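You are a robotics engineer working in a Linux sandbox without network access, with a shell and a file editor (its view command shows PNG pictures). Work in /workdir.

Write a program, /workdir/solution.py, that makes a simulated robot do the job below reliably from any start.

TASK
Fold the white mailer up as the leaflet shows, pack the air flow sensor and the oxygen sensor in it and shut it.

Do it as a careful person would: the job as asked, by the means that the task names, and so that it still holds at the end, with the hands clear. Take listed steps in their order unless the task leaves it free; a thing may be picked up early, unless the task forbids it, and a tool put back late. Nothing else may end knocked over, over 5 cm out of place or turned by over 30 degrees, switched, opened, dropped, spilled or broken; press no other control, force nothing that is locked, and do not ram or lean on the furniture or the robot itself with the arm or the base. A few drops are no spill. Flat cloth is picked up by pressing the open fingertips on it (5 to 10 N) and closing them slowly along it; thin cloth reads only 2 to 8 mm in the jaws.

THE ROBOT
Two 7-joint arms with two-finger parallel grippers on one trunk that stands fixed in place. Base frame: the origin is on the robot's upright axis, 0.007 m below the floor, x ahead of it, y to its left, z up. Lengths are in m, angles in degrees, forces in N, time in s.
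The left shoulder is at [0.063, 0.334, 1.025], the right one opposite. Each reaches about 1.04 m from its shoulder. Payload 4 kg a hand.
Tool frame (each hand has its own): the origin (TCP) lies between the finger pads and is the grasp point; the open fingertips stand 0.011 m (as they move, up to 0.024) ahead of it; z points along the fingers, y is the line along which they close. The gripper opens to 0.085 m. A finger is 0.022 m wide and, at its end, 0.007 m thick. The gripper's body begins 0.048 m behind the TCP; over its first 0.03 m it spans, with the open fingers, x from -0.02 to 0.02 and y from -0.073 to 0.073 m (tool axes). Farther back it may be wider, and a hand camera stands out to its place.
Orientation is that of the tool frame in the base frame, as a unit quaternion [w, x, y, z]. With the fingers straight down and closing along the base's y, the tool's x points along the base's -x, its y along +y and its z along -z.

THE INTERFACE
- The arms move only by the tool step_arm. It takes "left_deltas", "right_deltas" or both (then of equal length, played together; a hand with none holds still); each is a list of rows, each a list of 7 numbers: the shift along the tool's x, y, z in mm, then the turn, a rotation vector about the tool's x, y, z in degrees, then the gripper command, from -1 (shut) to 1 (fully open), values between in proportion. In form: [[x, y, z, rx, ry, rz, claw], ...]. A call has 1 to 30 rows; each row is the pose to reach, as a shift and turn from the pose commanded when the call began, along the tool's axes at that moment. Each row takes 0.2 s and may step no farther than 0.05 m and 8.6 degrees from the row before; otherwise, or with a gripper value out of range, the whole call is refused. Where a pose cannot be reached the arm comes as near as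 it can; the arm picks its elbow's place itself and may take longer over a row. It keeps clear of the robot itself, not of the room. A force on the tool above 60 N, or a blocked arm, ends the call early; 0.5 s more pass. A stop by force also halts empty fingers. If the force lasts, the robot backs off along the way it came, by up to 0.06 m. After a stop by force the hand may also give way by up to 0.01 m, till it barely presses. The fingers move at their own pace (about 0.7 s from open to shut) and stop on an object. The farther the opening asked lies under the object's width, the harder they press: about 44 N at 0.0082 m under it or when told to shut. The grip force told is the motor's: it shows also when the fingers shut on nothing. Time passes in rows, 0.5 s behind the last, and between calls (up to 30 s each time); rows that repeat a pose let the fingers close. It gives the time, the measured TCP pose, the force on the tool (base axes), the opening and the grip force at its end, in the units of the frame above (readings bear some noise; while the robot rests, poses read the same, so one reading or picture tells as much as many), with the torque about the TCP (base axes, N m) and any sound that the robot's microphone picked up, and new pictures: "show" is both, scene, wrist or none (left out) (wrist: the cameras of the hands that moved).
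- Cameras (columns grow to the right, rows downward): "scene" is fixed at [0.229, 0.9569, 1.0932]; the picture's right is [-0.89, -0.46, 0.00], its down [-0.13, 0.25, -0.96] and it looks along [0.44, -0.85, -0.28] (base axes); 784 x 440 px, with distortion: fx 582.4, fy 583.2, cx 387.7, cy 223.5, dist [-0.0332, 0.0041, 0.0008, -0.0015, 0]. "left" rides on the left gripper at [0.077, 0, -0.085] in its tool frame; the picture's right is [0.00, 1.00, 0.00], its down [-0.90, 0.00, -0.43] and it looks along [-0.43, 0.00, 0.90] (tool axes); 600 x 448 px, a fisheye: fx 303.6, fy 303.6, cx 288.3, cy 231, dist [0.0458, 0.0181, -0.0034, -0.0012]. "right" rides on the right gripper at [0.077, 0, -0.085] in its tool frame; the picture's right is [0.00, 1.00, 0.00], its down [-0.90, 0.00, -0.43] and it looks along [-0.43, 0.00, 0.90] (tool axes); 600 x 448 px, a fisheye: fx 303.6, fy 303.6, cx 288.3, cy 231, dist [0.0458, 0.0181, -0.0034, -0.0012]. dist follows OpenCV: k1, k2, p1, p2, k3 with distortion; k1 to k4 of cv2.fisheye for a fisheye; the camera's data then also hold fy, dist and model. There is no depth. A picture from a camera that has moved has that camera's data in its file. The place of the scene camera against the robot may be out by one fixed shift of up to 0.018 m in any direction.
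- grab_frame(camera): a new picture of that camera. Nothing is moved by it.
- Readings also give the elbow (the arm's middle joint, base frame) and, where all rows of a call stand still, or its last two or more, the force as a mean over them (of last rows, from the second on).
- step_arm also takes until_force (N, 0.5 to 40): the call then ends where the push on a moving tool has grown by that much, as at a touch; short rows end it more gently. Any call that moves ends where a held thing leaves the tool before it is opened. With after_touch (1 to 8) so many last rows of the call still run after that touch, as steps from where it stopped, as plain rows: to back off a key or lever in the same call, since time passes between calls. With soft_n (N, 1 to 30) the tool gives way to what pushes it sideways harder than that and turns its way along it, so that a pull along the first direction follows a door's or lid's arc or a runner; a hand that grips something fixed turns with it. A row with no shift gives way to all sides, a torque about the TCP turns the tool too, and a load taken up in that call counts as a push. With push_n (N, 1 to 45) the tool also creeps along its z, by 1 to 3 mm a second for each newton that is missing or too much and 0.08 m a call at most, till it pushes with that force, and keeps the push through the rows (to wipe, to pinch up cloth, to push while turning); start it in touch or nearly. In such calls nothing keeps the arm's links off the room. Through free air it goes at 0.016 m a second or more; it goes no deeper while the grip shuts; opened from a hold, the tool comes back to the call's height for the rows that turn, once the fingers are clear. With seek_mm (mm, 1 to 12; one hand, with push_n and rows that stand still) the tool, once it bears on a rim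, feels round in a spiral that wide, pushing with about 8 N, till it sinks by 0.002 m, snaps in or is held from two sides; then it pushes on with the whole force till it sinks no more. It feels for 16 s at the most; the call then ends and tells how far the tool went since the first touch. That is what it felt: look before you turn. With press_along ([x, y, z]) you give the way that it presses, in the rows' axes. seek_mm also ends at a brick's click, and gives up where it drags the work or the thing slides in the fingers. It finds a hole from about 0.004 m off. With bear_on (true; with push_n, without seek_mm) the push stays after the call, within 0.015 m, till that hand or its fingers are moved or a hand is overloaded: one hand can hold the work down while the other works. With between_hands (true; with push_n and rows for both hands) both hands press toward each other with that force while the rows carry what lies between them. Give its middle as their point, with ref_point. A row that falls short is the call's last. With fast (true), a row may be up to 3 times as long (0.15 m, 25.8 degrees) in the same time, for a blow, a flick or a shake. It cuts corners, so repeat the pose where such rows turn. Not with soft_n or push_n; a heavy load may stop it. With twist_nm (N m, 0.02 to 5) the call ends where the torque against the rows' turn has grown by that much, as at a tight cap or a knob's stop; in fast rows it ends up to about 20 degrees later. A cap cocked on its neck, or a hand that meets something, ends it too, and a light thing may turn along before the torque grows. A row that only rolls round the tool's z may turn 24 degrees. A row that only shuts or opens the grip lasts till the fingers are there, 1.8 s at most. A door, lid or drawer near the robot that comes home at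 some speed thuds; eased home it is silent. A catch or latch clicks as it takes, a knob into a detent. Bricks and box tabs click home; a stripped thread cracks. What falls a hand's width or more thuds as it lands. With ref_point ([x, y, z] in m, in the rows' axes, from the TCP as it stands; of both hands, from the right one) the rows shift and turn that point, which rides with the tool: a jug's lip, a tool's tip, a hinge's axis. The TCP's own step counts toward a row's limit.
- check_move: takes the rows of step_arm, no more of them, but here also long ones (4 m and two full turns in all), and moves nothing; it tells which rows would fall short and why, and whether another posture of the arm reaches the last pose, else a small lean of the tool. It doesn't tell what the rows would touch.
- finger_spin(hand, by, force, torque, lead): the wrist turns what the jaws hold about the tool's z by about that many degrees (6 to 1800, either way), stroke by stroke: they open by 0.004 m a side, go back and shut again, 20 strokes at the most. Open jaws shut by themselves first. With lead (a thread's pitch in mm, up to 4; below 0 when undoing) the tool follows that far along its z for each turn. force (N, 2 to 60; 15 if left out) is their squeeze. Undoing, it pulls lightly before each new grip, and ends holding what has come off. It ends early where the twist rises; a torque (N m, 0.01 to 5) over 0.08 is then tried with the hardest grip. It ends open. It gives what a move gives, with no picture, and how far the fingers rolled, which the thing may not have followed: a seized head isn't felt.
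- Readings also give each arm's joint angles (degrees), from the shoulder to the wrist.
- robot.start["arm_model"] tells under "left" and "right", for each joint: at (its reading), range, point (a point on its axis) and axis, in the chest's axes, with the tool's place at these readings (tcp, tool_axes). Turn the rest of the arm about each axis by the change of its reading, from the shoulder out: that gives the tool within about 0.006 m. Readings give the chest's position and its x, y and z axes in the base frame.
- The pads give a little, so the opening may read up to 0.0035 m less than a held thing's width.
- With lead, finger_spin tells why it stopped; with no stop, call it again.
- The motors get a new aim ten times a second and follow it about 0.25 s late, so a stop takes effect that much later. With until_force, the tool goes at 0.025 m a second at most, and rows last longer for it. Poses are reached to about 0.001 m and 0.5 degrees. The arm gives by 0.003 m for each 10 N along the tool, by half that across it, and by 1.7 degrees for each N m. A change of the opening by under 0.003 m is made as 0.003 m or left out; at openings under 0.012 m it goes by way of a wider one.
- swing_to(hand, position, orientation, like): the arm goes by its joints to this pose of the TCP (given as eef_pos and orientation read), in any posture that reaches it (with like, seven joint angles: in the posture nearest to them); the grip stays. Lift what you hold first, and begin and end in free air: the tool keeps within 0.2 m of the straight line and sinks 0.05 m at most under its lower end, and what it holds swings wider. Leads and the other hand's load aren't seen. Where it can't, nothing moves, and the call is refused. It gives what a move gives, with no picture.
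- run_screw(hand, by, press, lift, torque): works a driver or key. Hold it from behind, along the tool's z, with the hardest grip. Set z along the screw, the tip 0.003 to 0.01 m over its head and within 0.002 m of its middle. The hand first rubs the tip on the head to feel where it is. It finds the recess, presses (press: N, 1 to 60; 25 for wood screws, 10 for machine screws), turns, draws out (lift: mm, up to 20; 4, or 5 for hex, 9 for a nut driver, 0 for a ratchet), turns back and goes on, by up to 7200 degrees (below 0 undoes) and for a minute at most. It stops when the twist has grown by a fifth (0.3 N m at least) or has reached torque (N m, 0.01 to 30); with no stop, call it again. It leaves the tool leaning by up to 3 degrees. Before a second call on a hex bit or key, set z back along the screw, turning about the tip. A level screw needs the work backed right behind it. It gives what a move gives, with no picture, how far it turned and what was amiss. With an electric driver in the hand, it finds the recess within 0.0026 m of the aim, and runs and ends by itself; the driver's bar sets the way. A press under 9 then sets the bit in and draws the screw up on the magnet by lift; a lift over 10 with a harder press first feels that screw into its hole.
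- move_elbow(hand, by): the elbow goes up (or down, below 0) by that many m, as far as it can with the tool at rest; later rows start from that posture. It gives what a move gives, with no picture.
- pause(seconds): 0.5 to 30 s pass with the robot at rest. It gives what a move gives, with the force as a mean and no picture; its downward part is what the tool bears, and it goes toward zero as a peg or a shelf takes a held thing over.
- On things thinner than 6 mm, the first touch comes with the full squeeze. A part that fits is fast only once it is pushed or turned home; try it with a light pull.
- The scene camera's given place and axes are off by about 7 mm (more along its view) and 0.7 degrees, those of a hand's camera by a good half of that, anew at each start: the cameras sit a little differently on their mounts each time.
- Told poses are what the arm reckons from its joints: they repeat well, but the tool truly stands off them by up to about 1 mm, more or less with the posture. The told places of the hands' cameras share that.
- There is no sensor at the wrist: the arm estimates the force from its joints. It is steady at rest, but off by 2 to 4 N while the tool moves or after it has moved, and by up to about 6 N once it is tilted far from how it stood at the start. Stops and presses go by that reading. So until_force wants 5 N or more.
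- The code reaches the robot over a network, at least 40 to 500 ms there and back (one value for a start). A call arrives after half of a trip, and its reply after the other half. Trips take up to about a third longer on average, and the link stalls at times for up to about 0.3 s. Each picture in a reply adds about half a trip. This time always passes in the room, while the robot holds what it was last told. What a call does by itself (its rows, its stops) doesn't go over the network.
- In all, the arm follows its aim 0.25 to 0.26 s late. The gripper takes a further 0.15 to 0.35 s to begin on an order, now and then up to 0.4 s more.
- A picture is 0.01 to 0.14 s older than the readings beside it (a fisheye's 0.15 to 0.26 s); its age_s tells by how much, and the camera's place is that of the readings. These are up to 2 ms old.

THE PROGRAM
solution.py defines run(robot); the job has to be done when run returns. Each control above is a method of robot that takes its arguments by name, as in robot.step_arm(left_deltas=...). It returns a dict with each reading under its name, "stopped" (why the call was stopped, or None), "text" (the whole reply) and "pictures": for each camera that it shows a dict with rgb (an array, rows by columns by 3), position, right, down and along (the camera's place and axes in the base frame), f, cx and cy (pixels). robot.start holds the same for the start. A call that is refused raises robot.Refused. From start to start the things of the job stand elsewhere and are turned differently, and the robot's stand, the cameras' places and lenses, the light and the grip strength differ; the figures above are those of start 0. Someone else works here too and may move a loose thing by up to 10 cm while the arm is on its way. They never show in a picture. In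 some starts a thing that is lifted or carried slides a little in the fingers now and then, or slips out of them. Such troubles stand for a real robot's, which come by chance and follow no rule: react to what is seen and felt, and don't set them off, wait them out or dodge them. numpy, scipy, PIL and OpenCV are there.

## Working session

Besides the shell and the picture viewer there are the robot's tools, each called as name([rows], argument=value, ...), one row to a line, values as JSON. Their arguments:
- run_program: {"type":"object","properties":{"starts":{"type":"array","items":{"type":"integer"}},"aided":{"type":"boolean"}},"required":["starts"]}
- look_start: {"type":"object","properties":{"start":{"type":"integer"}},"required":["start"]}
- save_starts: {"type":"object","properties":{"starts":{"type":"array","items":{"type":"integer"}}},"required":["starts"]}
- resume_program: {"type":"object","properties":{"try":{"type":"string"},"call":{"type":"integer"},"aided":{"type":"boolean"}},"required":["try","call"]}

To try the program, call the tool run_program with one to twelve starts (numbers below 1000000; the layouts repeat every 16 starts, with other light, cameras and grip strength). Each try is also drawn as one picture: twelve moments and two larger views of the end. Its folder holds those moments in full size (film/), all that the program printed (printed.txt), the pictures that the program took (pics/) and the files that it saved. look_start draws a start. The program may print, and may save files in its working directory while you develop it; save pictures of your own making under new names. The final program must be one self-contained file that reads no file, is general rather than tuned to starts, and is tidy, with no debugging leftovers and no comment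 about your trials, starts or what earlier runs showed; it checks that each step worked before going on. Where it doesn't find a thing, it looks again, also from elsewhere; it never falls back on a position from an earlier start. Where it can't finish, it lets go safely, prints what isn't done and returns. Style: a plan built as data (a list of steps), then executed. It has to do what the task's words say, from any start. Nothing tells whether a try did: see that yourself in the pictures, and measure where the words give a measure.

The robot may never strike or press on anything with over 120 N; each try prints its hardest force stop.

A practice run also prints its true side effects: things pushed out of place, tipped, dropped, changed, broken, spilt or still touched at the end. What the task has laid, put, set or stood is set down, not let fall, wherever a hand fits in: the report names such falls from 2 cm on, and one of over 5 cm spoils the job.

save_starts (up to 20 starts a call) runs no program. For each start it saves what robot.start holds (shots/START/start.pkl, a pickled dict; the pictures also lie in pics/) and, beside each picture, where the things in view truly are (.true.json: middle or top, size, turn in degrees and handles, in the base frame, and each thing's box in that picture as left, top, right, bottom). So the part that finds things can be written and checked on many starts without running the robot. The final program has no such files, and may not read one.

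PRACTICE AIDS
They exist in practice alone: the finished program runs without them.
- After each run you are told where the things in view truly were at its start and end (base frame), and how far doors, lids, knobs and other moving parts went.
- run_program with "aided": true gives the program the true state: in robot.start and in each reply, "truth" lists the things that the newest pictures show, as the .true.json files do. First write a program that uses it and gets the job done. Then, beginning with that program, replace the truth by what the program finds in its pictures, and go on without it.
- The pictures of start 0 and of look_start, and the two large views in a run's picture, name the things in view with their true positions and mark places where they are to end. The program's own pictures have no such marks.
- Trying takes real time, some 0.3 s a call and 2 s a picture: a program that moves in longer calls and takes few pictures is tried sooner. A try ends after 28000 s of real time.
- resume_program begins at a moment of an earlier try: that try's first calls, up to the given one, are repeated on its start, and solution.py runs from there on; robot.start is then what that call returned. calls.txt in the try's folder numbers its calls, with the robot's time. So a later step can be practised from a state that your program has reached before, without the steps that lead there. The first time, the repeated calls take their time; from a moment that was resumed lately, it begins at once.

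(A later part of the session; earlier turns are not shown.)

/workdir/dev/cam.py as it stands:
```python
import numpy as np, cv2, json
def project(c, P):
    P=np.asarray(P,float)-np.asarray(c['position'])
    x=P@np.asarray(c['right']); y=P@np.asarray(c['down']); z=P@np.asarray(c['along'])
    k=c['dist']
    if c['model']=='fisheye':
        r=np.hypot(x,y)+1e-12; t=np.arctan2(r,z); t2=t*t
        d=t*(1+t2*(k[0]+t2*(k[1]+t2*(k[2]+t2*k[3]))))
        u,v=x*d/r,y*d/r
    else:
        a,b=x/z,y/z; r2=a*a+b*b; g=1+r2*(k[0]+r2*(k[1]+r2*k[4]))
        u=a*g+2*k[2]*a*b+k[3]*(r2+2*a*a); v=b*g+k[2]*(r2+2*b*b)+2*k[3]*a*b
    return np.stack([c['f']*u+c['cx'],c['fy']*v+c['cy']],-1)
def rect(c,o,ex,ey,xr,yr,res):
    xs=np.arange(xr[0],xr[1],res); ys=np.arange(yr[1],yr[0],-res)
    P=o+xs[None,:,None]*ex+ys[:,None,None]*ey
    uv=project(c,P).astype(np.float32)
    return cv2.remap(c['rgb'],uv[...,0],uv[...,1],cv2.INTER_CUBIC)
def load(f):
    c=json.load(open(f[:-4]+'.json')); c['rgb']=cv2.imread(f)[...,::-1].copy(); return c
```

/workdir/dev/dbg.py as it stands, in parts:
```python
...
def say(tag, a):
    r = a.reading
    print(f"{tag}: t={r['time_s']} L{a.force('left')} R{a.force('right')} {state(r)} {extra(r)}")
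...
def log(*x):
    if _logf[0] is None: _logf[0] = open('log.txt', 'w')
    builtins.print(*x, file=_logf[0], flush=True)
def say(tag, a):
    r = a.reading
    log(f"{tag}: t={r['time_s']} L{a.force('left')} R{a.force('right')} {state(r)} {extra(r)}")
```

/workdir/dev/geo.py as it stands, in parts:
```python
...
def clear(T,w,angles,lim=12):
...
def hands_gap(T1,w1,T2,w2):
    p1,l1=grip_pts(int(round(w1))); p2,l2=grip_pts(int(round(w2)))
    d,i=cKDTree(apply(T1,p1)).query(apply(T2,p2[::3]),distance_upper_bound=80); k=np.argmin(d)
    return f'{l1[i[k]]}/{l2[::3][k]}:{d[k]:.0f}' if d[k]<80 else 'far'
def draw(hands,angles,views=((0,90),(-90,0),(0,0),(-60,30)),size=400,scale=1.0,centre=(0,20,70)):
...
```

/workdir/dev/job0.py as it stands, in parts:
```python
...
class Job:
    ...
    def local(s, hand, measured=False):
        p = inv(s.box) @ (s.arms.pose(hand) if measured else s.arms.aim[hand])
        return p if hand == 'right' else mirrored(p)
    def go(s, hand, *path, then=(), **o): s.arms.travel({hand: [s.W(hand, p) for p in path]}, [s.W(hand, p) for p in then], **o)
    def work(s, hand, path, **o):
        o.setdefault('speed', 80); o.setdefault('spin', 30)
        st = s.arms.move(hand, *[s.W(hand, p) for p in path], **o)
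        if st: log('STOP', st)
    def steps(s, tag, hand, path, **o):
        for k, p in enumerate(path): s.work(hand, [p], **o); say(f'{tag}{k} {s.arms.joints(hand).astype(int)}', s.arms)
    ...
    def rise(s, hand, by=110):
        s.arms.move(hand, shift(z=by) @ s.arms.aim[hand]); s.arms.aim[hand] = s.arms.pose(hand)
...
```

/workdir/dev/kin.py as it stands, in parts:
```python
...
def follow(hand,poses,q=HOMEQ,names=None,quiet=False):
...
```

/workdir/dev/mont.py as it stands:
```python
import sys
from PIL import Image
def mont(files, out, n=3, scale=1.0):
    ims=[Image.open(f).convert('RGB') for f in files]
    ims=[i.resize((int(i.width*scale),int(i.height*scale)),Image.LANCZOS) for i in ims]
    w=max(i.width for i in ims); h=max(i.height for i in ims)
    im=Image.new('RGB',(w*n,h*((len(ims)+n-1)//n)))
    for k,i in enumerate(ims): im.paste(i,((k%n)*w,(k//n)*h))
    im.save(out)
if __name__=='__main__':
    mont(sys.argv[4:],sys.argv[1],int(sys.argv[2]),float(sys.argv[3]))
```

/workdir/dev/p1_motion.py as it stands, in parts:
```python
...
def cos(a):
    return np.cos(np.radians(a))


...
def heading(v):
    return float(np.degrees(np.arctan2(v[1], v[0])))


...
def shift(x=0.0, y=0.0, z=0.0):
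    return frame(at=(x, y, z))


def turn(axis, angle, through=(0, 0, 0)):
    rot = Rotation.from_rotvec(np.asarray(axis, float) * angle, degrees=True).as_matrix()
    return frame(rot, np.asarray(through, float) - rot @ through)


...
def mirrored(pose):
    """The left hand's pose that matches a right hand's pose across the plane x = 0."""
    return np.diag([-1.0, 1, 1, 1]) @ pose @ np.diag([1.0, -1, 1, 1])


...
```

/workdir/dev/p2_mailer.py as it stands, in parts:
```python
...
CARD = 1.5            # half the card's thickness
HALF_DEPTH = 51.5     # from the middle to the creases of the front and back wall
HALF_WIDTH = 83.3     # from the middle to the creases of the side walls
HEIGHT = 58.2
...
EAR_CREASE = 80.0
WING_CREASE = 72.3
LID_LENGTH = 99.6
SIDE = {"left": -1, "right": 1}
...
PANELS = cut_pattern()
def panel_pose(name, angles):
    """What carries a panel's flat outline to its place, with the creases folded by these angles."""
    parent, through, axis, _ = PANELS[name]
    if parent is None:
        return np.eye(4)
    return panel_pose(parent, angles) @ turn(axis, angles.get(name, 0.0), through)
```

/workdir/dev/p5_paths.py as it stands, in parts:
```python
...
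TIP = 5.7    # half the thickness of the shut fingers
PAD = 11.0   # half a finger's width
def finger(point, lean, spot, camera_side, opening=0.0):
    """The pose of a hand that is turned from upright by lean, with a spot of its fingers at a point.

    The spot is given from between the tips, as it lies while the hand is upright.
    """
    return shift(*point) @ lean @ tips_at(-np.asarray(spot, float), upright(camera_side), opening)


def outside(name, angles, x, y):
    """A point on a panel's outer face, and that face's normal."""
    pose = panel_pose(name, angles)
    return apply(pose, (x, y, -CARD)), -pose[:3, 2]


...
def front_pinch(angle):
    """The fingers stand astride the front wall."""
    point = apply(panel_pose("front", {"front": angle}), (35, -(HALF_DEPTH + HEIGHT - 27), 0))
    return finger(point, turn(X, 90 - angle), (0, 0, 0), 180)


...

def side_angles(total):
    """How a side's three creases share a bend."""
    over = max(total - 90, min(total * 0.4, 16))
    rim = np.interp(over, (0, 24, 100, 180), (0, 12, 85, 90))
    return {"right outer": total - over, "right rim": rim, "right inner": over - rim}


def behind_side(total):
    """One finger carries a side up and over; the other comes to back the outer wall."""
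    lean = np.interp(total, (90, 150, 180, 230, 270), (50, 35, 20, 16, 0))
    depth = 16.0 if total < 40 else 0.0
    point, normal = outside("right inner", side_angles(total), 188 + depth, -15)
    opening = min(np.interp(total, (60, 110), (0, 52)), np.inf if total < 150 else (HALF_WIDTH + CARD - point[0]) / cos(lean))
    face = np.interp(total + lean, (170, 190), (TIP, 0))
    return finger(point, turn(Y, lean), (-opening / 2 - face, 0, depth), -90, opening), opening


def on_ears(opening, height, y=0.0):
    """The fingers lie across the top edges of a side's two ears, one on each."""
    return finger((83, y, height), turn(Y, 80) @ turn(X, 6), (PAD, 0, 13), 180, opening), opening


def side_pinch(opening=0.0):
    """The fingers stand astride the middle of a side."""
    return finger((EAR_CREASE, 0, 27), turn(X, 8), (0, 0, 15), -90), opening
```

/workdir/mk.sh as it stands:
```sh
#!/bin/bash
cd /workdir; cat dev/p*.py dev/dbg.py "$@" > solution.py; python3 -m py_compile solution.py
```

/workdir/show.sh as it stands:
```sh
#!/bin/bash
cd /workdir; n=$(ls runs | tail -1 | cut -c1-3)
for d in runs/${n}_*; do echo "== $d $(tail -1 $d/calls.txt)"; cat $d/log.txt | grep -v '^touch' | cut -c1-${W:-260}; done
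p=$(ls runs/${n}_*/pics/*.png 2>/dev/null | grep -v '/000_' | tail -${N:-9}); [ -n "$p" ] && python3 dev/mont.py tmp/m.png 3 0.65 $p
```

```bash
cd /workdir && python3 - <<'EOF'
s=open('dev/p5_paths.py').read()
a=s.index('def side_angles'); b=s.index('def on_ears')
s=s[:a]+'''def side_angles(total):
    """How a side's three creases share a bend."""
    over = max(total - 90, min(total * 0.45, 15))
    rim = np.interp(over, (0, 20, 108, 160, 180), (0, 10, 96, 96, 70))
    return {"right outer": total - over, "right rim": rim, "right inner": over - rim}


def behind_side(total):
    """One finger carries a side up and over; the other comes to back the outer wall."""
    lean = np.interp(total, (90, 150, 180, 230, 260), (50, 35, 20, 14, 0))
    reach = np.interp(total, (110, 200, 230, 255), (188, 196, 197, 202))
    point, _ = outside("right inner", side_angles(total), reach, -10)
    opening = np.interp(total, (60, 110, 160, 180), (0, 52, 52, 60))
    if total > 150:
        opening = min(opening, (HALF_WIDTH + CARD + 1 - point[0]) / cos(lean))
    face = np.interp(total + lean, (170, 190), (TIP + 1, 0))
    return finger(point, turn(Y, lean), (-opening / 2 - face, 0, 0), -90, opening), opening


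def on_rim(height):
    return finger((EAR_CREASE - 1, -10, height), turn(X, 8), (0, -PAD, 0), -90), 0


'''+s[b:]
open('dev/p5_paths.py','w').write(s)
EOF
cat > tmp/a.py <<'EOF'
exec(open('/workdir/dev/geo.py').read())
def A(w,e=79,**k):
    d={'front':w,'back':w}
    for s in SIDE:
        for q in('front','back'): d[f'{s} {q} ear']=e
    d.update(k); return d
for t in range(20,271,25):
    P,o=behind_side(t); print(t,round(o),clear(P,o,A(89,90,**side_angles(t)),7),hands_gap(P,o,mirrored(side_pinch()[0]),3))
print(clear(on_rim(60)[0],0,A(89,90,**side_angles(270))))
EOF
python3 tmp/a.py
cat > dev/e1.py <<'EOF'
def roll(j, h):
    a = j.arms
    j.work(h, [behind_side(t) for t in range(30, 251, 10)], show='wrist'); say('250', a)
    j.work(h, [behind_side(t) for t in (255, 255, 260, 260, 265, 265, 270)], show='wrist'); say(f'270 {a.opening(h)}', a)
    P, w = behind_side(270)
    j.work(h, [(P, 0)], show='wrist'); say(f'squeeze {a.opening(h)}', a)
    return P
def run(robot):
    j = Job(robot); a = j.arms; R, L = 'right', 'left'; a.jaws[R] = 0
    P = roll(j, L)
    j.work(R, [(j.local(R), 30)]); j.rise(R, 70)
    h, o = R, L
    j.work(o, [shift(z=14) @ turn(Y, 10, (100, 0, 0)) @ P], show='scene'); say('tilt', a)
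    path = [behind_side(t) for t in range(20, 271, 10)]
    p0 = path[0][0]
    j.go(h, shift(170, 0, 40) @ j.local(h))
    j.go(h, (shift(40, 0, 60) @ p0, 0), shift(40, 0, 0) @ p0, then=path); j.work(h, [p0], show='scene')
    j.work(o, [P]); say('down', a)
    P = roll(j, R)
    for h in (R, L):
        j.work(h, [(P, 26)], show='wrist'); say('open', a)
        j.rise(h, 65); j.work(h, [on_rim(72), on_rim(72), on_rim(72), on_rim(62)])
        j.steps('rim', h, [on_rim(z) for z in (54, 48, 44)], show='wrist')
        j.work(h, [on_rim(100)], show='wrist'); say('done', a)
    robot.grab_frame(camera='scene')
EOF
./mk.sh dev/job0.py dev/e1.py
```

```text
20 0 right inner/pad+:-17 far
45 0 right inner/pad+:-16 far
70 10 right inner/pad+:-16 far
95 36 right inner/pad+:-16 far
120 52 right inner/pad+:-0 pad+/coupler-:79
145 52 right outer/pad-:4 right rim/pad-:5 right inner/pad+:-0 pad+/coupler-:59
170 56 right front ear/pad-:2 right back ear/pad-:5 right outer/pad-:-12 right rim/pad-:5 right inner/pad+:0 follower+/coupler-:49
195 58 right front ear/pad-:4 right back ear/pad-:4 right outer/pad-:1 right inner/pad+:-0 follower+/coupler-:35
220 49 right front ear/pad-:4 right back ear/pad-:5 right outer/pad-:1 right inner/pad+:0 coupler+/coupler-:40
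245 33 floor/pad-:6 right front ear/pad-:5 right back ear/pad-:5 right outer/pad-:1 right inner/pad+:0 driver+/coupler-:35
270 10 floor/pad+:5 right front ear/pad+:3 right front ear/spring+:4 right back ear/pad+:3 right back ear/follower+:5 right outer/pad-:1 right outer/follower-:2 right rim/spring+:3 right inner/pad+:-0 right inner/spring+:1 coupler+/coupler-:36
right outer/pad-:2 right rim/pad+:-2 right inner/pad+:-0
```

resume_program(try="022_start9", call=87, aided=true)

```text
start 9: the program ran to its end; ended at 260 s after 28 calls; force stops 0; side effects: none; picture: runs/024_start9/film.png
truly, at the start (base frame, m): white mailer middle [0.604, -0.086, 0.744], turned -96.0 degrees; air flow sensor middle [0.765, -0.347, 0.752], turned -22.0 degrees; white mailer inside top [0.608, -0.087, 0.746], turned -96.0 degrees; oxygen sensor middle [0.649, 0.308, 0.754], turned 1.0 degrees; white mailer right inner wall middle [0.585, -0.262, 0.744], turned to -0.0 degrees (shut 90.0, open 0.0); white mailer right wall top middle [0.589, -0.23, 0.744], turned to -0.0 degrees (shut 90.0, open 0.0); white mailer right outer wall middle [0.592, -0.198, 0.744], turned to -0.0 degrees (shut 90.0, open 0.0); white mailer right front ear middle [0.515, -0.18, 0.744], turned to -0.0 degrees (shut 90.0, open 0.0); white mailer right back ear middle [0.672, -0.196, 0.744], turned to 0.0 degrees (shut 90.0, open 0.0); white mailer front wall middle [0.524, -0.078, 0.744], turned to 0.0 degrees (shut 90.0, open 0.0); white mailer right lid wing middle [0.753, -0.195, 0.744], turned to 0.0 degrees (shut 90.0, open 0.0); white mailer back wall middle [0.684, -0.095, 0.744], turned to -0.0 degrees (shut 90.0, open 0.0); white mailer lid middle [0.763, -0.103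, 0.744], turned to -0.0 degrees (shut 90.0, open 0.0); white mailer left inner wall middle [0.622, 0.089, 0.744], turned to -0.0 degrees (shut 90.0, open 0.0); white mailer left front ear middle [0.536, 0.024, 0.744], turned to -0.0 degrees (shut 90.0, open 0.0); white mailer left wall top middle [0.619, 0.058, 0.744], turned to -0.0 degrees (shut 90.0, open 0.0)
truly, at the end (base frame, m): white mailer middle [0.531, 0.011, 0.744], turned -92.0 degrees; air flow sensor middle [0.765, -0.347, 0.752], turned -22.0 degrees; white mailer inside top [0.535, 0.011, 0.746], turned -92.0 degrees; oxygen sensor middle [0.649, 0.308, 0.754], turned 1.0 degrees; white mailer left wall top middle [0.533, 0.091, 0.802], turned to 94.2 degrees (shut 90.0, open 0.0); white mailer left lid wing middle [0.587, 0.103, 0.853], turned to 0.8 degrees (shut 90.0, open 0.0); white mailer right lid wing middle [0.582, -0.083, 0.853], turned to 0.7 degrees (shut 90.0, open 0.0); white mailer left inner wall middle [0.533, 0.087, 0.774], turned to 85.1 degrees (shut 90.0, open 0.0); white mailer left outer wall middle [0.533, 0.095, 0.774], turned to 89.5 degrees (shut 90.0, open 0.0); white mailer left front ear middle [0.503, 0.092, 0.773], turned to 89.4 degrees (shut 90.0, open 0.0); white mailer lid middle [0.585, 0.01, 0.852], turned to 0.9 degrees (shut 90.0, open 0.0); white mailer right front ear middle [0.498, -0.072, 0.773], turned to 79.8 degrees (shut 90.0, open 0.0); white mailer right inner wall middle [0.527, -0.114, 0.777], turned to 37.5 degrees (shut 90.0, open 0.0); white mailer right back ear middle [0.559, -0.074, 0.773], turned to 78.8 degrees (shut 90.0, open 0.0); white mailer tuck flap middle [0.585, 0.01, 0.928], turned to 0.9 degrees (shut 90.0, open 0.0); white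 mailer front wall middle [0.478, 0.012, 0.773], turned to 88.3 degrees (shut 90.0, open 0.0)
truly, parts that move: white mailer right inner wall turns from 90 (shut) to 0 (open) degrees: -0 at the start, -0 to 70.8 on the way, 37.5 at the end; white mailer right wall top turns from 90 (shut) to 0 (open) degrees: -0 at the start, -0.2 to 156.1 on the way, 85.1 at the end; white mailer right outer wall turns from 90 (shut) to 0 (open) degrees: -0 at the start, -0 to 13.4 on the way, 3.2 at the end; white mailer right front ear turns from 90 (shut) to 0 (open) degrees: -0 at the start, -0 to 108.3 on the way, 79.8 at the end; white mailer right back ear turns from 90 (shut) to 0 (open) degrees: 0 at the start, 0 to 107.9 on the way, 78.8 at the end; white mailer front wall turns from 90 (shut) to 0 (open) degrees: 0 at the start, 0 to 88.4 on the way, 88.3 at the end; white mailer right lid wing turns from 90 (shut) to 0 (open) degrees: 0 at the start, 0 to 0.7 on the way, 0.7 at the end; white mailer back wall turns from 90 (shut) to 0 (open) degrees: -0 at the start, -0 to 87.1 on the way, 86.2 at the end
```

```bash
cd /workdir && N=15 ./show.sh
```

```text
== runs/024_start9 115 259.7 s grab_frame
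250: t=213.8 L[-1.7 -1.   1.6] R[-0.6  1.2  0.9] box [532.1   9.1 745. ] -91.4 t0 F=88 B=87 eLF=90 eRF=90 eLB=90 eRB=90 Lo=90 Lt=99 Li=60 Ro=1 wR=1 
270 9.1: t=215.9 L[-0.3 -3.1  4.3] R[-2.4  1.2  0.2] box [532.5   8.5 744.8] -91.8 t0 F=88 B=87 eLF=90 eRF=90 eLB=90 eRB=90 Lo=90 Lt=71 Li=109 Ro=1 wR=1 
squeeze 9.1: t=217.4 L[-0.1 -2.7  4.9] R[-0.4  2.1 -0.6] box [532.4   8.9 744.9] -91.7 t0 F=88 B=87 eLF=90 eRF=89 eLB=90 eRB=90 Lo=90 Lt=71 Li=109 Ro=1 wR=1 
tilt: t=220.8 L[-0.9  0.2  0.5] R[-0.7 -1.1 -0.1] box [531.1  13.7 772.5] -91.6 t10 F=88 eLF=90 eRF=80 eLB=90 eRB=79 Lo=90 Lt=71 Li=109 Ro=1 wL=1 wR=1 
down: t=227.2 L[-0.3  1.8  5.1] R[-1.5  1.  -3.1] box [532.1   9.4 744.9] -91.5 t0 F=88 B=87 eLF=90 eRF=72 eLB=90 Lo=90 Lt=71 Li=109 Ro=13 Rt=7 Ri=6 wL=1 
250: t=233.1 L[0.4 1.3 5.9] R[-2.7  0.1  5.6] box [532.6   9.1 744.6] -91.3 t0 F=88 B=87 eLF=90 eRF=108 eLB=90 eRB=108 Lo=90 Lt=71 Li=109 Rt=156 Ri=16 
270 10.1: t=235.7 L[ 1.1 -1.   6.9] R[-1.2  1.6  5.8] box [531.9   7.5 744.6] -91.5 t0 F=87 B=87 eLF=90 eRF=96 eLB=90 eRB=97 Lo=90 Lt=71 Li=109 Rt=134 Ri=42 
squeeze 3.2: t=241.4 L[-2.4  0.   8.3] R[-2.   1.3  5.8] box [531.5   7.2 744.7] -91.8 t0 F=87 eLF=90 eRF=91 eLB=90 eRB=92 Lo=90 Lt=71 Li=109 Rt=107 Ri=71 wR=1 
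open: t=243.7 L[-0.2 -1.7  5.2] R[-1.  -0.2 -0.6] box [531.2   8.5 744.6] -91.7 t0 F=87 eLF=90 eRF=93 eLB=90 eRB=93 Lo=90 Lt=71 Li=109 Rt=119 Ri=57 wR=1 
rim0 [  5  48 -44  92  49  52 109]: t=247.4 L[-1.9  1.1  6.6] R[-1.5  1.5 -0.3] box [531.9   9.  744.8] -91.5 t0 F=87 eLF=90 eRF=80 eLB=90 eRB=79 Lo=90 Lt=71 Li=109 Ro=3 Rt=85 Ri=38 wR=1 
rim1 [  5  49 -43  93  49  51 108]: t=248.3 L[-0.5  0.   4.9] R[-1.4  0.   0.4] box [531.9   9.  744.7] -91.5 t0 F=87 eLF=90 eRF=80 eLB=90 eRB=79 Lo=90 Lt=71 Li=109 Ro=3 Rt=85 Ri=38 wR=1 
rim2 [  6  49 -43  93  49  51 108]: t=249.2 L[-1.4  0.2  5.1] R[-1.7  0.8 -0.1] box [531.9   9.  744.7] -91.5 t0 F=87 eLF=90 eRF=80 eLB=90 eRB=79 Lo=90 Lt=71 Li=109 Ro=3 Rt=85 Ri=38 wR=1 
done: t=250.7 L[-0.7  0.4  4.8] R[-1.3  0.3 -0.8] box [531.8   9.1 744.5] -91.5 t0 F=87 B=86 eLF=90 eRF=80 eLB=90 eRB=79 Lo=90 Lt=71 Li=109 lid=1 wL=1 wR=1 
open: t=252.9 L[-0.6  0.   0.1] R[-1.3  0.2 -0.9] box [531.4   9.7 744.3] -91.5 t0 F=86 B=86 eLF=89 eRF=80 eLB=89 eRB=79 Lo=90 Lt=74 Li=105 lid=1 wL=1 wR=1 
rim0 [  0  51 -52  93  54  56 111]: t=256.4 L[-2.9  0.3  8.2] R[-1.5  0.2 -0.5] box [531.4   9.8 744.2] -91.6 t0 F=86 eLF=90 eRF=80 eLB=90 eRB=79 Lo=90 Lt=82 Li=97 Ri=38 lid=1 wL=1 wR=1 heard: click
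rim1 [  0  51 -52  92  54  56 111]: t=257.3 L[-5.1  1.4 16.9] R[-1.6  0.3 -0.6] box [531.4   9.9 744.2] -91.6 t0 F=88 eLF=90 eRF=80 eLB=90 eRB=79 Lo=90 Lt=94 Li=85 Ri=38 lid=1 wL=1 wR=1 
STOP the left hand fell short
rim2 [  0  51 -52  92  54  56 111]: t=258.2 L[-6.6  2.9 23.2] R[-1.5  0.2 -0.5] box [531.4   9.9 744.1] -91.6 t0 F=88 eLF=90 eRF=80 eLB=90 eRB=79 Lo=90 Lt=94 Li=85 Ri=38 lid=1 wL=1 wR=1 
STOP the left hand fell short
done: t=259.5 L[-0.8  0.6  1.5] R[-2.1  0.1 -0.6] box [531.   10.9 744. ] -91.4 t0 eLF=89 eRF=80 eLB=89 eRB=79 Lo=90 Lt=94 Li=85 Ri=38 lid=1 wL=1 wR=1 tuck=1 
```

```bash
cd /workdir && cat runs/024_start9/calls.txt | sed -n 86,94p; cat > dev/e1.py <<'EOF'
def roll(j, h):
    a = j.arms
    j.work(h, [behind_side(t) for t in range(30, 251, 10)], show='wrist'); say('250', a)
    j.work(h, [behind_side(t) for t in (255, 255, 260, 260, 265, 265, 270)], show='wrist'); say(f'270 {a.opening(h)}', a)
    P, w = behind_side(270)
    j.work(h, [(P, 0)], show='wrist'); say(f'squeeze {a.opening(h)}', a)
    return P
def run(robot):
    j = Job(robot); a = j.arms; R, L = 'right', 'left'; a.jaws[R] = 0; a.jaws[L] = 0
    P, w = behind_side(270)
    j.work(R, [(j.local(R), 30)]); j.rise(R, 70)
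    h, o = R, L
    j.go(h, shift(170, 0, 40) @ j.local(h))
    j.work(o, [shift(z=14) @ turn(Y, 10, (100, 0, 0)) @ P], show='scene'); say('tilt', a)
    path = [behind_side(t) for t in range(20, 271, 10)]
    p0 = path[0][0]
    j.go(h, (shift(40, 0, 60) @ p0, 0), shift(40, 0, 0) @ p0, then=path); j.work(h, [p0], show='scene')
    j.work(o, [P]); say('down', a)
    P = roll(j, R)
    for h in (R, L):
        j.work(h, [(P, 26)], show='wrist'); say('open', a)
        j.rise(h, 65); j.work(h, [on_rim(72), on_rim(72), on_rim(72), on_rim(62)])
        j.steps('rim', h, [on_rim(z) for z in (54, 50)], show='wrist'); log(list(a.reading))
        j.work(h, [on_rim(130)], show='wrist'); say('done', a)
    robot.grab_frame(camera='scene')
EOF
./mk.sh dev/job0.py dev/e1.py
```

```text
86 206.2 s step_arm
87 207.3 s step_arm
88 213.8 s step_arm
89 215.9 s step_arm
90 217.4 s step_arm
91 218.7 s step_arm
92 219.8 s step_arm
93 220.8 s step_arm
94 222.3 s step_arm
```

resume_program(try="024_start9", call=91, aided=true)

```text
start 9: the program ran to its end; ended at 255 s after 23 calls; force stops 0; side effects: none; picture: runs/025_start9/film.png
truly, at the start (base frame, m): white mailer middle [0.604, -0.086, 0.744], turned -96.0 degrees; air flow sensor middle [0.765, -0.347, 0.752], turned -22.0 degrees; white mailer inside top [0.608, -0.087, 0.746], turned -96.0 degrees; oxygen sensor middle [0.649, 0.308, 0.754], turned 1.0 degrees; white mailer right inner wall middle [0.585, -0.262, 0.744], turned to -0.0 degrees (shut 90.0, open 0.0); white mailer right wall top middle [0.589, -0.23, 0.744], turned to -0.0 degrees (shut 90.0, open 0.0); white mailer right outer wall middle [0.592, -0.198, 0.744], turned to -0.0 degrees (shut 90.0, open 0.0); white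 mailer right front ear middle [0.515, -0.18, 0.744], turned to -0.0 degrees (shut 90.0, open 0.0); white mailer right back ear middle [0.672, -0.196, 0.744], turned to 0.0 degrees (shut 90.0, open 0.0); white mailer front wall middle [0.524, -0.078, 0.744], turned to 0.0 degrees (shut 90.0, open 0.0); white mailer right lid wing middle [0.753, -0.195, 0.744], turned to 0.0 degrees (shut 90.0, open 0.0); white mailer back wall middle [0.684, -0.095, 0.744], turned to -0.0 degrees (shut 90.0, open 0.0); white mailer lid middle [0.763, -0.103, 0.744], turned to -0.0 degrees (shut 90.0, open 0.0); white mailer left inner wall middle [0.622, 0.089, 0.744], turned to -0.0 degrees (shut 90.0, open 0.0); white mailer left front ear middle [0.536, 0.024, 0.744], turned to -0.0 degrees (shut 90.0, open 0.0); white mailer left wall top middle [0.619, 0.058, 0.744], turned to -0.0 degrees (shut 90.0, open 0.0)
truly, at the end (base frame, m): white mailer middle [0.532, 0.012, 0.744], turned -91.0 degrees; air flow sensor middle [0.765, -0.347, 0.752], turned -22.0 degrees; white mailer inside top [0.536, 0.012, 0.746], turned -91.0 degrees; oxygen sensor middle [0.649, 0.308, 0.754], turned 1.0 degrees; white mailer left lid wing middle [0.586, 0.104, 0.853], turned to 0.8 degrees (shut 90.0, open 0.0); white mailer right lid wing middle [0.582, -0.082, 0.853], turned to 0.7 degrees (shut 90.0, open 0.0); white mailer left wall top middle [0.534, 0.092, 0.802], turned to 91.9 degrees (shut 90.0, open 0.0); white mailer tuck flap middle [0.584, 0.011, 0.928], turned to 0.9 degrees (shut 90.0, open 0.0); white mailer right wall top middle [0.53, -0.068, 0.802], turned to 93.9 degrees (shut 90.0, open 0.0); white mailer lid middle [0.584, 0.011, 0.852], turned to 0.9 degrees (shut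 90.0, open 0.0); white mailer left inner wall middle [0.534, 0.089, 0.774], turned to 87.4 degrees (shut 90.0, open 0.0); white mailer left outer wall middle [0.534, 0.096, 0.774], turned to 89.5 degrees (shut 90.0, open 0.0); white mailer right inner wall middle [0.53, -0.064, 0.774], turned to 85.4 degrees (shut 90.0, open 0.0); white mailer right outer wall middle [0.53, -0.071, 0.774], turned to 89.5 degrees (shut 90.0, open 0.0); white mailer right front ear middle [0.501, -0.067, 0.772], turned to 89.4 degrees (shut 90.0, open 0.0); white mailer front wall middle [0.48, 0.014, 0.773], turned to 89.2 degrees (shut 90.0, open 0.0)
truly, parts that move: white mailer right inner wall turns from 90 (shut) to 0 (open) degrees: -0 at the start, -0 to 106.3 on the way, 85.4 at the end; white mailer right wall top turns from 90 (shut) to 0 (open) degrees: -0 at the start, -0 to 98.8 on the way, 93.9 at the end; white mailer right outer wall turns from 90 (shut) to 0 (open) degrees: -0 at the start, -0 to 90.2 on the way, 89.5 at the end; white mailer right front ear turns from 90 (shut) to 0 (open) degrees: -0 at the start, -0 to 89.9 on the way, 89.4 at the end; white mailer right back ear turns from 90 (shut) to 0 (open) degrees: 0 at the start, 0 to 90 on the way, 89.7 at the end; white mailer front wall turns from 90 (shut) to 0 (open) degrees: 0 at the start, 0 to 89.2 on the way, 89.2 at the end; white mailer right lid wing turns from 90 (shut) to 0 (open) degrees: 0 at the start, 0 to 0.7 on the way, 0.7 at the end; white mailer back wall turns from 90 (shut) to 0 (open) degrees: -0 at the start, -0 to 89.2 on the way, 89.2 at the end
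```

```bash
cd /workdir && W=500 N=6 ./show.sh
```

```text
== runs/025_start9 114 254.7 s grab_frame
tilt: t=223.2 L[-0.5 -0.5  0.1] R[-0.8  0.1 -0.2] box [532.6  17.  764.6] -90.9 t10 F=88 B=87 eLF=90 eRF=80 eLB=90 Lo=90 Lt=71 Li=109 lid=1 wL=1 
down: t=228.1 L[-1.5  0.6  7.8] R[-2.1 -0.4 -3.3] box [532.7   9.8 744.9] -91.6 t0 F=88 B=87 eLF=90 eRF=80 eLB=90 Lo=90 Lt=71 Li=109 Ro=13 Rt=7 Ri=7 wL=1 
250: t=234.4 L[-2.4  0.2  8.2] R[-0.8  1.   3.9] box [532.9   9.6 744.1] -91.5 t0 F=88 B=87 eLF=90 eRF=90 eLB=90 eRB=90 Lo=90 Lt=71 Li=109 Ro=90 Rt=99 Ri=60 
270 9.5: t=236.5 L[-2.5  1.5 10.5] R[-1.9  2.9  4.5] box [533.7   9.9 744.7] -91.3 t0 F=88 eLF=90 eRF=90 eLB=90 eRB=90 Lo=90 Lt=72 Li=109 Ro=90 Rt=74 Ri=106 wL=1 
squeeze 9.1: t=238.0 L[ 0.  -0.5 10.8] R[-2.8  1.4  3.3] box [533.2   9.  744.7] -91.3 t0 F=88 eLF=90 eRF=90 eLB=90 eRB=89 Lo=90 Lt=71 Li=109 Ro=90 Rt=77 Ri=103 wL=1 
open: t=240.1 L[-1.5  1.1 12.3] R[-0.6  0.8 -0.1] box [532.3   9.9 744.6] -91.6 t0 F=88 eLF=90 eRF=89 eLB=90 eRB=89 Lo=90 Lt=72 Li=109 Ro=90 Rt=78 Ri=101 wL=1 
rim0 [  5  48 -44  91  48  53 109]: t=243.8 L[-2.5 -0.3  9.4] R[-2.1  1.2  5.8] box [532.8  10.6 744.7] -91.4 t0 F=88 eLF=90 eRF=90 eLB=90 eRB=90 Lo=90 Lt=72 Li=109 Ro=90 Rt=86 Ri=93 wR=1 heard: click
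rim1 [  5  48 -44  91  48  53 109]: t=244.7 L[ 0.  -0.5  7.1] R[-1.   0.5 10.8] box [533.   11.  744.6] -91.3 t0 F=88 eLF=90 eRF=90 eLB=90 eRB=90 Lo=90 Lt=72 Li=109 Ro=90 Rt=91 Ri=88 wR=1 
['stopped', 'text', 'time_s', 'left_eef_pos', 'left_orientation', 'left_contact_force', 'left_ft_torque', 'left_opening', 'left_grasp_force', 'left_joint angles', 'left_elbow', 'right_eef_pos', 'right_orientation', 'right_contact_force', 'right_ft_torque', 'right_opening', 'right_grasp_force', 'right_joint angles', 'right_elbow', "right joints allow a turn about the tool's z of", 'chest position', 'chest axes', 'truth', 'pictures']
done: t=246.4 L[-1.5 -0.9  7.9] R[-1.5  0.5  0.7] box [532.6  10.5 744.6] -91.6 t0 F=88 B=87 eLF=90 eLB=90 Lo=90 Lt=72 Li=109 Rt=94 lid=1 wL=1 wR=1 tuck=1 
open: t=248.1 L[-0.5 -0.7 -1.2] R[-1.3  0.4  0.7] box [532.5  11.1 744.2] -91.3 t0 F=88 B=88 eLF=90 eLB=90 Lo=90 Lt=74 Li=105 Rt=94 lid=1 wL=1 wR=1 tuck=1 
rim0 [  0  51 -52  93  54  56 111]: t=251.8 L[-1.   0.6  8.8] R[-0.6  1.   0.2] box [532.3  11.5 744.2] -91.6 t0 F=89 B=89 eLF=90 eLB=90 Lo=90 Lt=83 Li=96 Rt=94 lid=1 wL=1 wR=1 tuck=1 heard: click
rim1 [  0  51 -52  93  54  55 111]: t=252.7 L[-3.   1.4 14.8] R[-0.6  0.9  0.4] box [532.5  11.4 744.2] -91.5 t0 F=89 B=89 eLF=90 eLB=90 Lo=90 Lt=92 Li=88 Rt=94 lid=1 wL=1 wR=1 tuck=1 
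['stopped', 'text', 'time_s', 'left_eef_pos', 'left_orientation', 'left_contact_force', 'left_ft_torque', 'left_opening', 'left_grasp_force', 'left_joint angles', 'left_elbow', 'right_eef_pos', 'right_orientation', 'right_contact_force', 'right_ft_torque', 'right_opening', 'right_grasp_force', 'right_joint angles', 'right_elbow', "left joints allow a turn about the tool's z of", 'chest position', 'chest axes', 'truth', 'pictures']
done: t=254.5 L[ 0.5 -0.8  0.2] R[-1.4  1.   1.3] box [532.   12.3 744.1] -91.4 t0 eLF=89 eRF=89 Lo=90 Lt=92 Li=87 Ro=90 Rt=94 Ri=85 lid=1 wL=1 wR=1 tuck=1 
```

View /workdir/tmp/m.png

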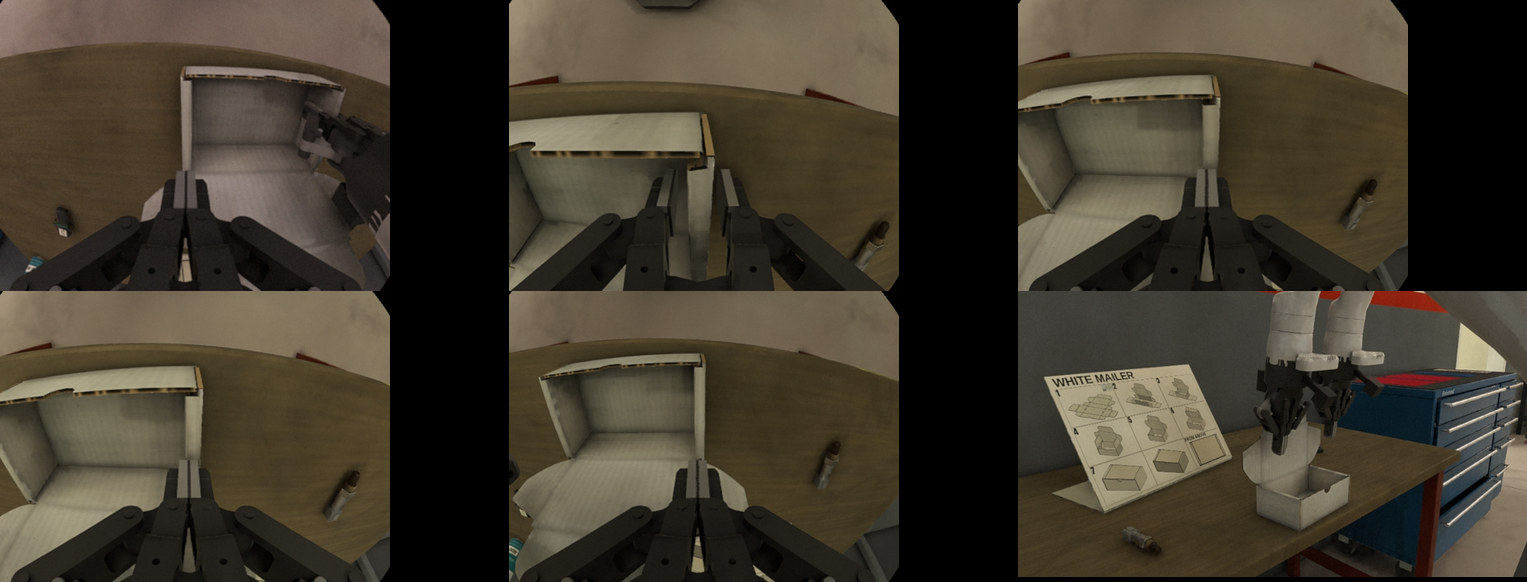

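```bash
cd /workdir && cp dev/e1.py dev/e_side2.py && cat >> dev/p5_paths.py <<'EOF'


def flap_pinch(angles):
    """The fingers reach in from the side, astride the tuck flap."""
    flat = finger((42, HALF_DEPTH + HEIGHT + LID_LENGTH + 28, 0), turn(Y, 90), (0, 0, 0), -90)
    return panel_pose("flap", angles) @ flat


def behind_wing(angles):
    """One finger carries a wing round to the front; the other comes to back the lid."""
    angle = angles["right wing"]
    point, _ = outside("right wing", angles, WING_CREASE + 38, 166)
    face = np.interp(angle, (80, 100), (TIP + 1, 0))
    back, _ = outside("lid", angles, 0, 166)
    opening = max(back[1] + np.interp(angle, (110, 150), (5, 0)) - point[1] - face, 0)
    edge = np.interp(angle, (90, 180), (0, 2))
    return finger(point, turn(Y, 82), (0, -opening / 2 - face, edge), 180, opening), opening


def over_lid(angles):
    """One finger lies on the lid and one on the tuck flap, with the crease between them."""
    crease = HALF_DEPTH + HEIGHT + LID_LENGTH
    on_lid, _ = outside("lid", angles, 44, crease - 27)
    on_flap, _ = outside("flap", angles, 44, crease + 27)
    span = on_lid - on_flap
    opening = float(np.linalg.norm(span))
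    return finger((on_lid + on_flap) / 2, turn(X, heading(span[1:])) @ turn(Y, 88), (PAD, 0, 0), 180, opening), opening


def on_corner():
    """The shut fingers press on the outer edge of a rim, clear of the lid."""
    return finger((EAR_CREASE + 1.5, 0, HEIGHT + CARD), turn(Y, 50), (PAD, 0, 0), 180, 40)
EOF
cat > tmp/a.py <<'EOF'
exec(open('/workdir/dev/geo.py').read())
def A(**k):
    d={n:90 for n in PANELS if n not in('lid','flap','left wing','right wing')}
    d.update({q.replace('_',' '):v for q,v in k.items()}); return d
B=shift(535,10,745)@turn(Z,-91)
H=mirrored(front_pinch(90))
for f in (0,45,90,115): print('flap',f,clear(flap_pinch(A(flap=f)),3,A(flap=f)),hands_gap(flap_pinch(A(flap=f)),3,H,3))
for w in (-10,20,50,80,100,130,160): P,o=behind_wing(A(right_wing=w)); print('wing',w,round(o),clear(P,o,A(right_wing=w,flap=65)),hands_gap(P,o,H,3))
print(clear(H,3,A(flap=115,left_wing=95)))
S=((0,65),(10,90),(30,108),(58,110),(66,103),(72,99))
for l,f in S: a=A(lid=l,flap=f,left_wing=92,right_wing=92); P,o=over_lid(a); print('lid',l,f,round(o),clear(P,o,a),'|',clear(mirrored(on_corner()),40,a))
q=follow('right',[B@behind_wing(A(right_wing=0))[0],B@flap_pinch(A(flap=115)),B@flap_pinch(A(flap=0)),B@flap_pinch(A(flap=115))]+[B@over_lid(A(lid=l,flap=f))[0] for l,f in S])
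ims=[draw([over_lid(A(lid=l,flap=f)),(mirrored(on_corner()),40)],A(lid=l,flap=f,left_wing=92,right_wing=92),views=((0,90),(-90,0),(0,0)),size=450,scale=1.3,centre=(0,0,90)) for l,f in (S[0],S[4])]
cv2.imwrite('tmp/m.png',np.vstack(ims))
EOF
python3 tmp/a.py
```

```text
flap 0 flap/pad-:-0 flap/follower-:4 pad+/vision:49
flap 45 flap/pad+:-0 flap/follower+:4 pad+/vision:34
flap 90 lid/spring+:11 flap/pad+:-0 flap/follower+:4 right wing/spring+:7 pad-/vision:40
flap 115 lid/pad+:10 lid/follower+:5 flap/pad+:-0 flap/follower+:4 right wing/pad+:10 right wing/coupler+:-22 follower-/camera:45
wing -10 0 right wing/pad-:-12 far
wing 20 11 right wing/pad-:-12 far
wing 50 28 right wing/pad-:-11 pad-/camera:74
wing 80 37 lid/pad+:8 right wing/pad-:-13 pad-/camera:58
wing 100 44 lid/pad+:5 right wing/pad-:-11 pad-/camera:47
wing 130 34 lid/pad+:2 lid/follower+:6 right wing/pad-:-10 right wing/follower+:7 follower-/camera:47
wing 160 16 lid/pad+:0 lid/follower+:2 right wing/pad-:-9 right wing/follower+:2 coupler-/camera:51
front/pad+:-0 front/follower+:3 flap/driver-:6
lid 0 65 47 lid/pad+:-0 lid/follower+:0 flap/pad-:-0 flap/follower-:5 right wing/pad+:2 right wing/follower+:2 | left front ear/pad+:4 left back ear/pad-:4 left outer/pad-:2 left rim/pad+:0 left inner/pad+:4 left wing/pad-:-5
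lid 10 90 40 lid/pad+:-0 lid/follower+:1 flap/pad-:-0 flap/follower-:5 right wing/pad+:2 right wing/follower+:2 | left front ear/pad+:4 left back ear/pad-:4 left outer/pad-:2 left rim/pad+:0 left inner/pad+:4 left wing/pad-:-11
lid 30 108 34 lid/pad+:-0 lid/follower+:1 flap/pad-:-0 flap/follower-:5 right wing/pad+:2 right wing/follower+:3 | lid/pad-:7 left front ear/pad+:4 left back ear/pad-:4 left outer/pad-:2 left rim/pad+:0 left inner/pad+:4 left wing/pad-:-18
lid 58 110 33 lid/pad+:-0 lid/follower+:1 flap/pad-:-0 flap/follower-:5 right wing/pad+:2 right wing/follower+:3 | lid/pad-:-5 flap/pad+:11 left front ear/pad+:4 left back ear/pad-:4 left outer/pad-:2 left rim/pad+:0 left inner/pad+:4 left wing/pad+:-15
lid 66 103 36 front/pad-:11 front/spring-:5 lid/pad+:0 lid/follower+:1 flap/pad-:0 flap/follower-:5 right front ear/spring-:5 right outer/pad-:12 right outer/spring-:3 right rim/pad-:11 right rim/spring-:3 right inner/spring-:6 right wing/pad+:2 right wing/follower+:3 | lid/pad-:-2 left front ear/pad+:4 left back ear/pad-:4 left outer/pad-:2 left rim/pad+:0 left inner/pad+:4 left wing/pad+:-15
lid 72 99 37 front/pad-:2 front/follower-:0 lid/pad+:-0 lid/follower+:1 flap/pad-:-0 flap/follower-:5 right front ear/pad-:4 right front ear/spring-:1 right outer/pad-:3 right outer/spring-:-3 right rim/pad-:4 right rim/follower-:1 right inner/pad-:5 right inner/follower-:2 right wing/pad+:2 right wing/follower+:3 | lid/pad+:0 left front ear/pad+:4 left back ear/pad-:4 left outer/pad-:2 left rim/pad+:0 left inner/pad+:4 left wing/pad+:-11
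right 0 [-34  78 -44  83 -43  59 136] margin 34 wrist [ 587 -432  906] 
right 1 [-26  75 -36  92 -63  62  87] margin 45 wrist [ 554 -367  891] 
right 2 [-16  67 -21  88 -75  76 -29] margin 41 wrist [ 580 -367  931] 
right 3 [-22  73 -29  92 -69  68  90] margin 41 wrist [ 554 -367  891] 
right 4 [-20  72 -29  85 -66  70  91] margin 47 wrist [ 588 -366  908] 
right 5 [-23  72 -31  90 -66  66 116] margin 48 wrist [ 565 -367  905] 
right 6 [-27  74 -36  97 -64  60 150] margin 25 wrist [ 530 -367  891] 
right 7 [-39  90 -55 101 -42  39 171] margin 4 wrist [ 495 -366  857] 
right 8 [-42  96 -60 102 -32  35 169] margin 6 wrist [ 488 -366  846] 
right 9 [-44 100 -63 102 -23  32 166] margin 9 wrist [ 483 -366  837] 
```

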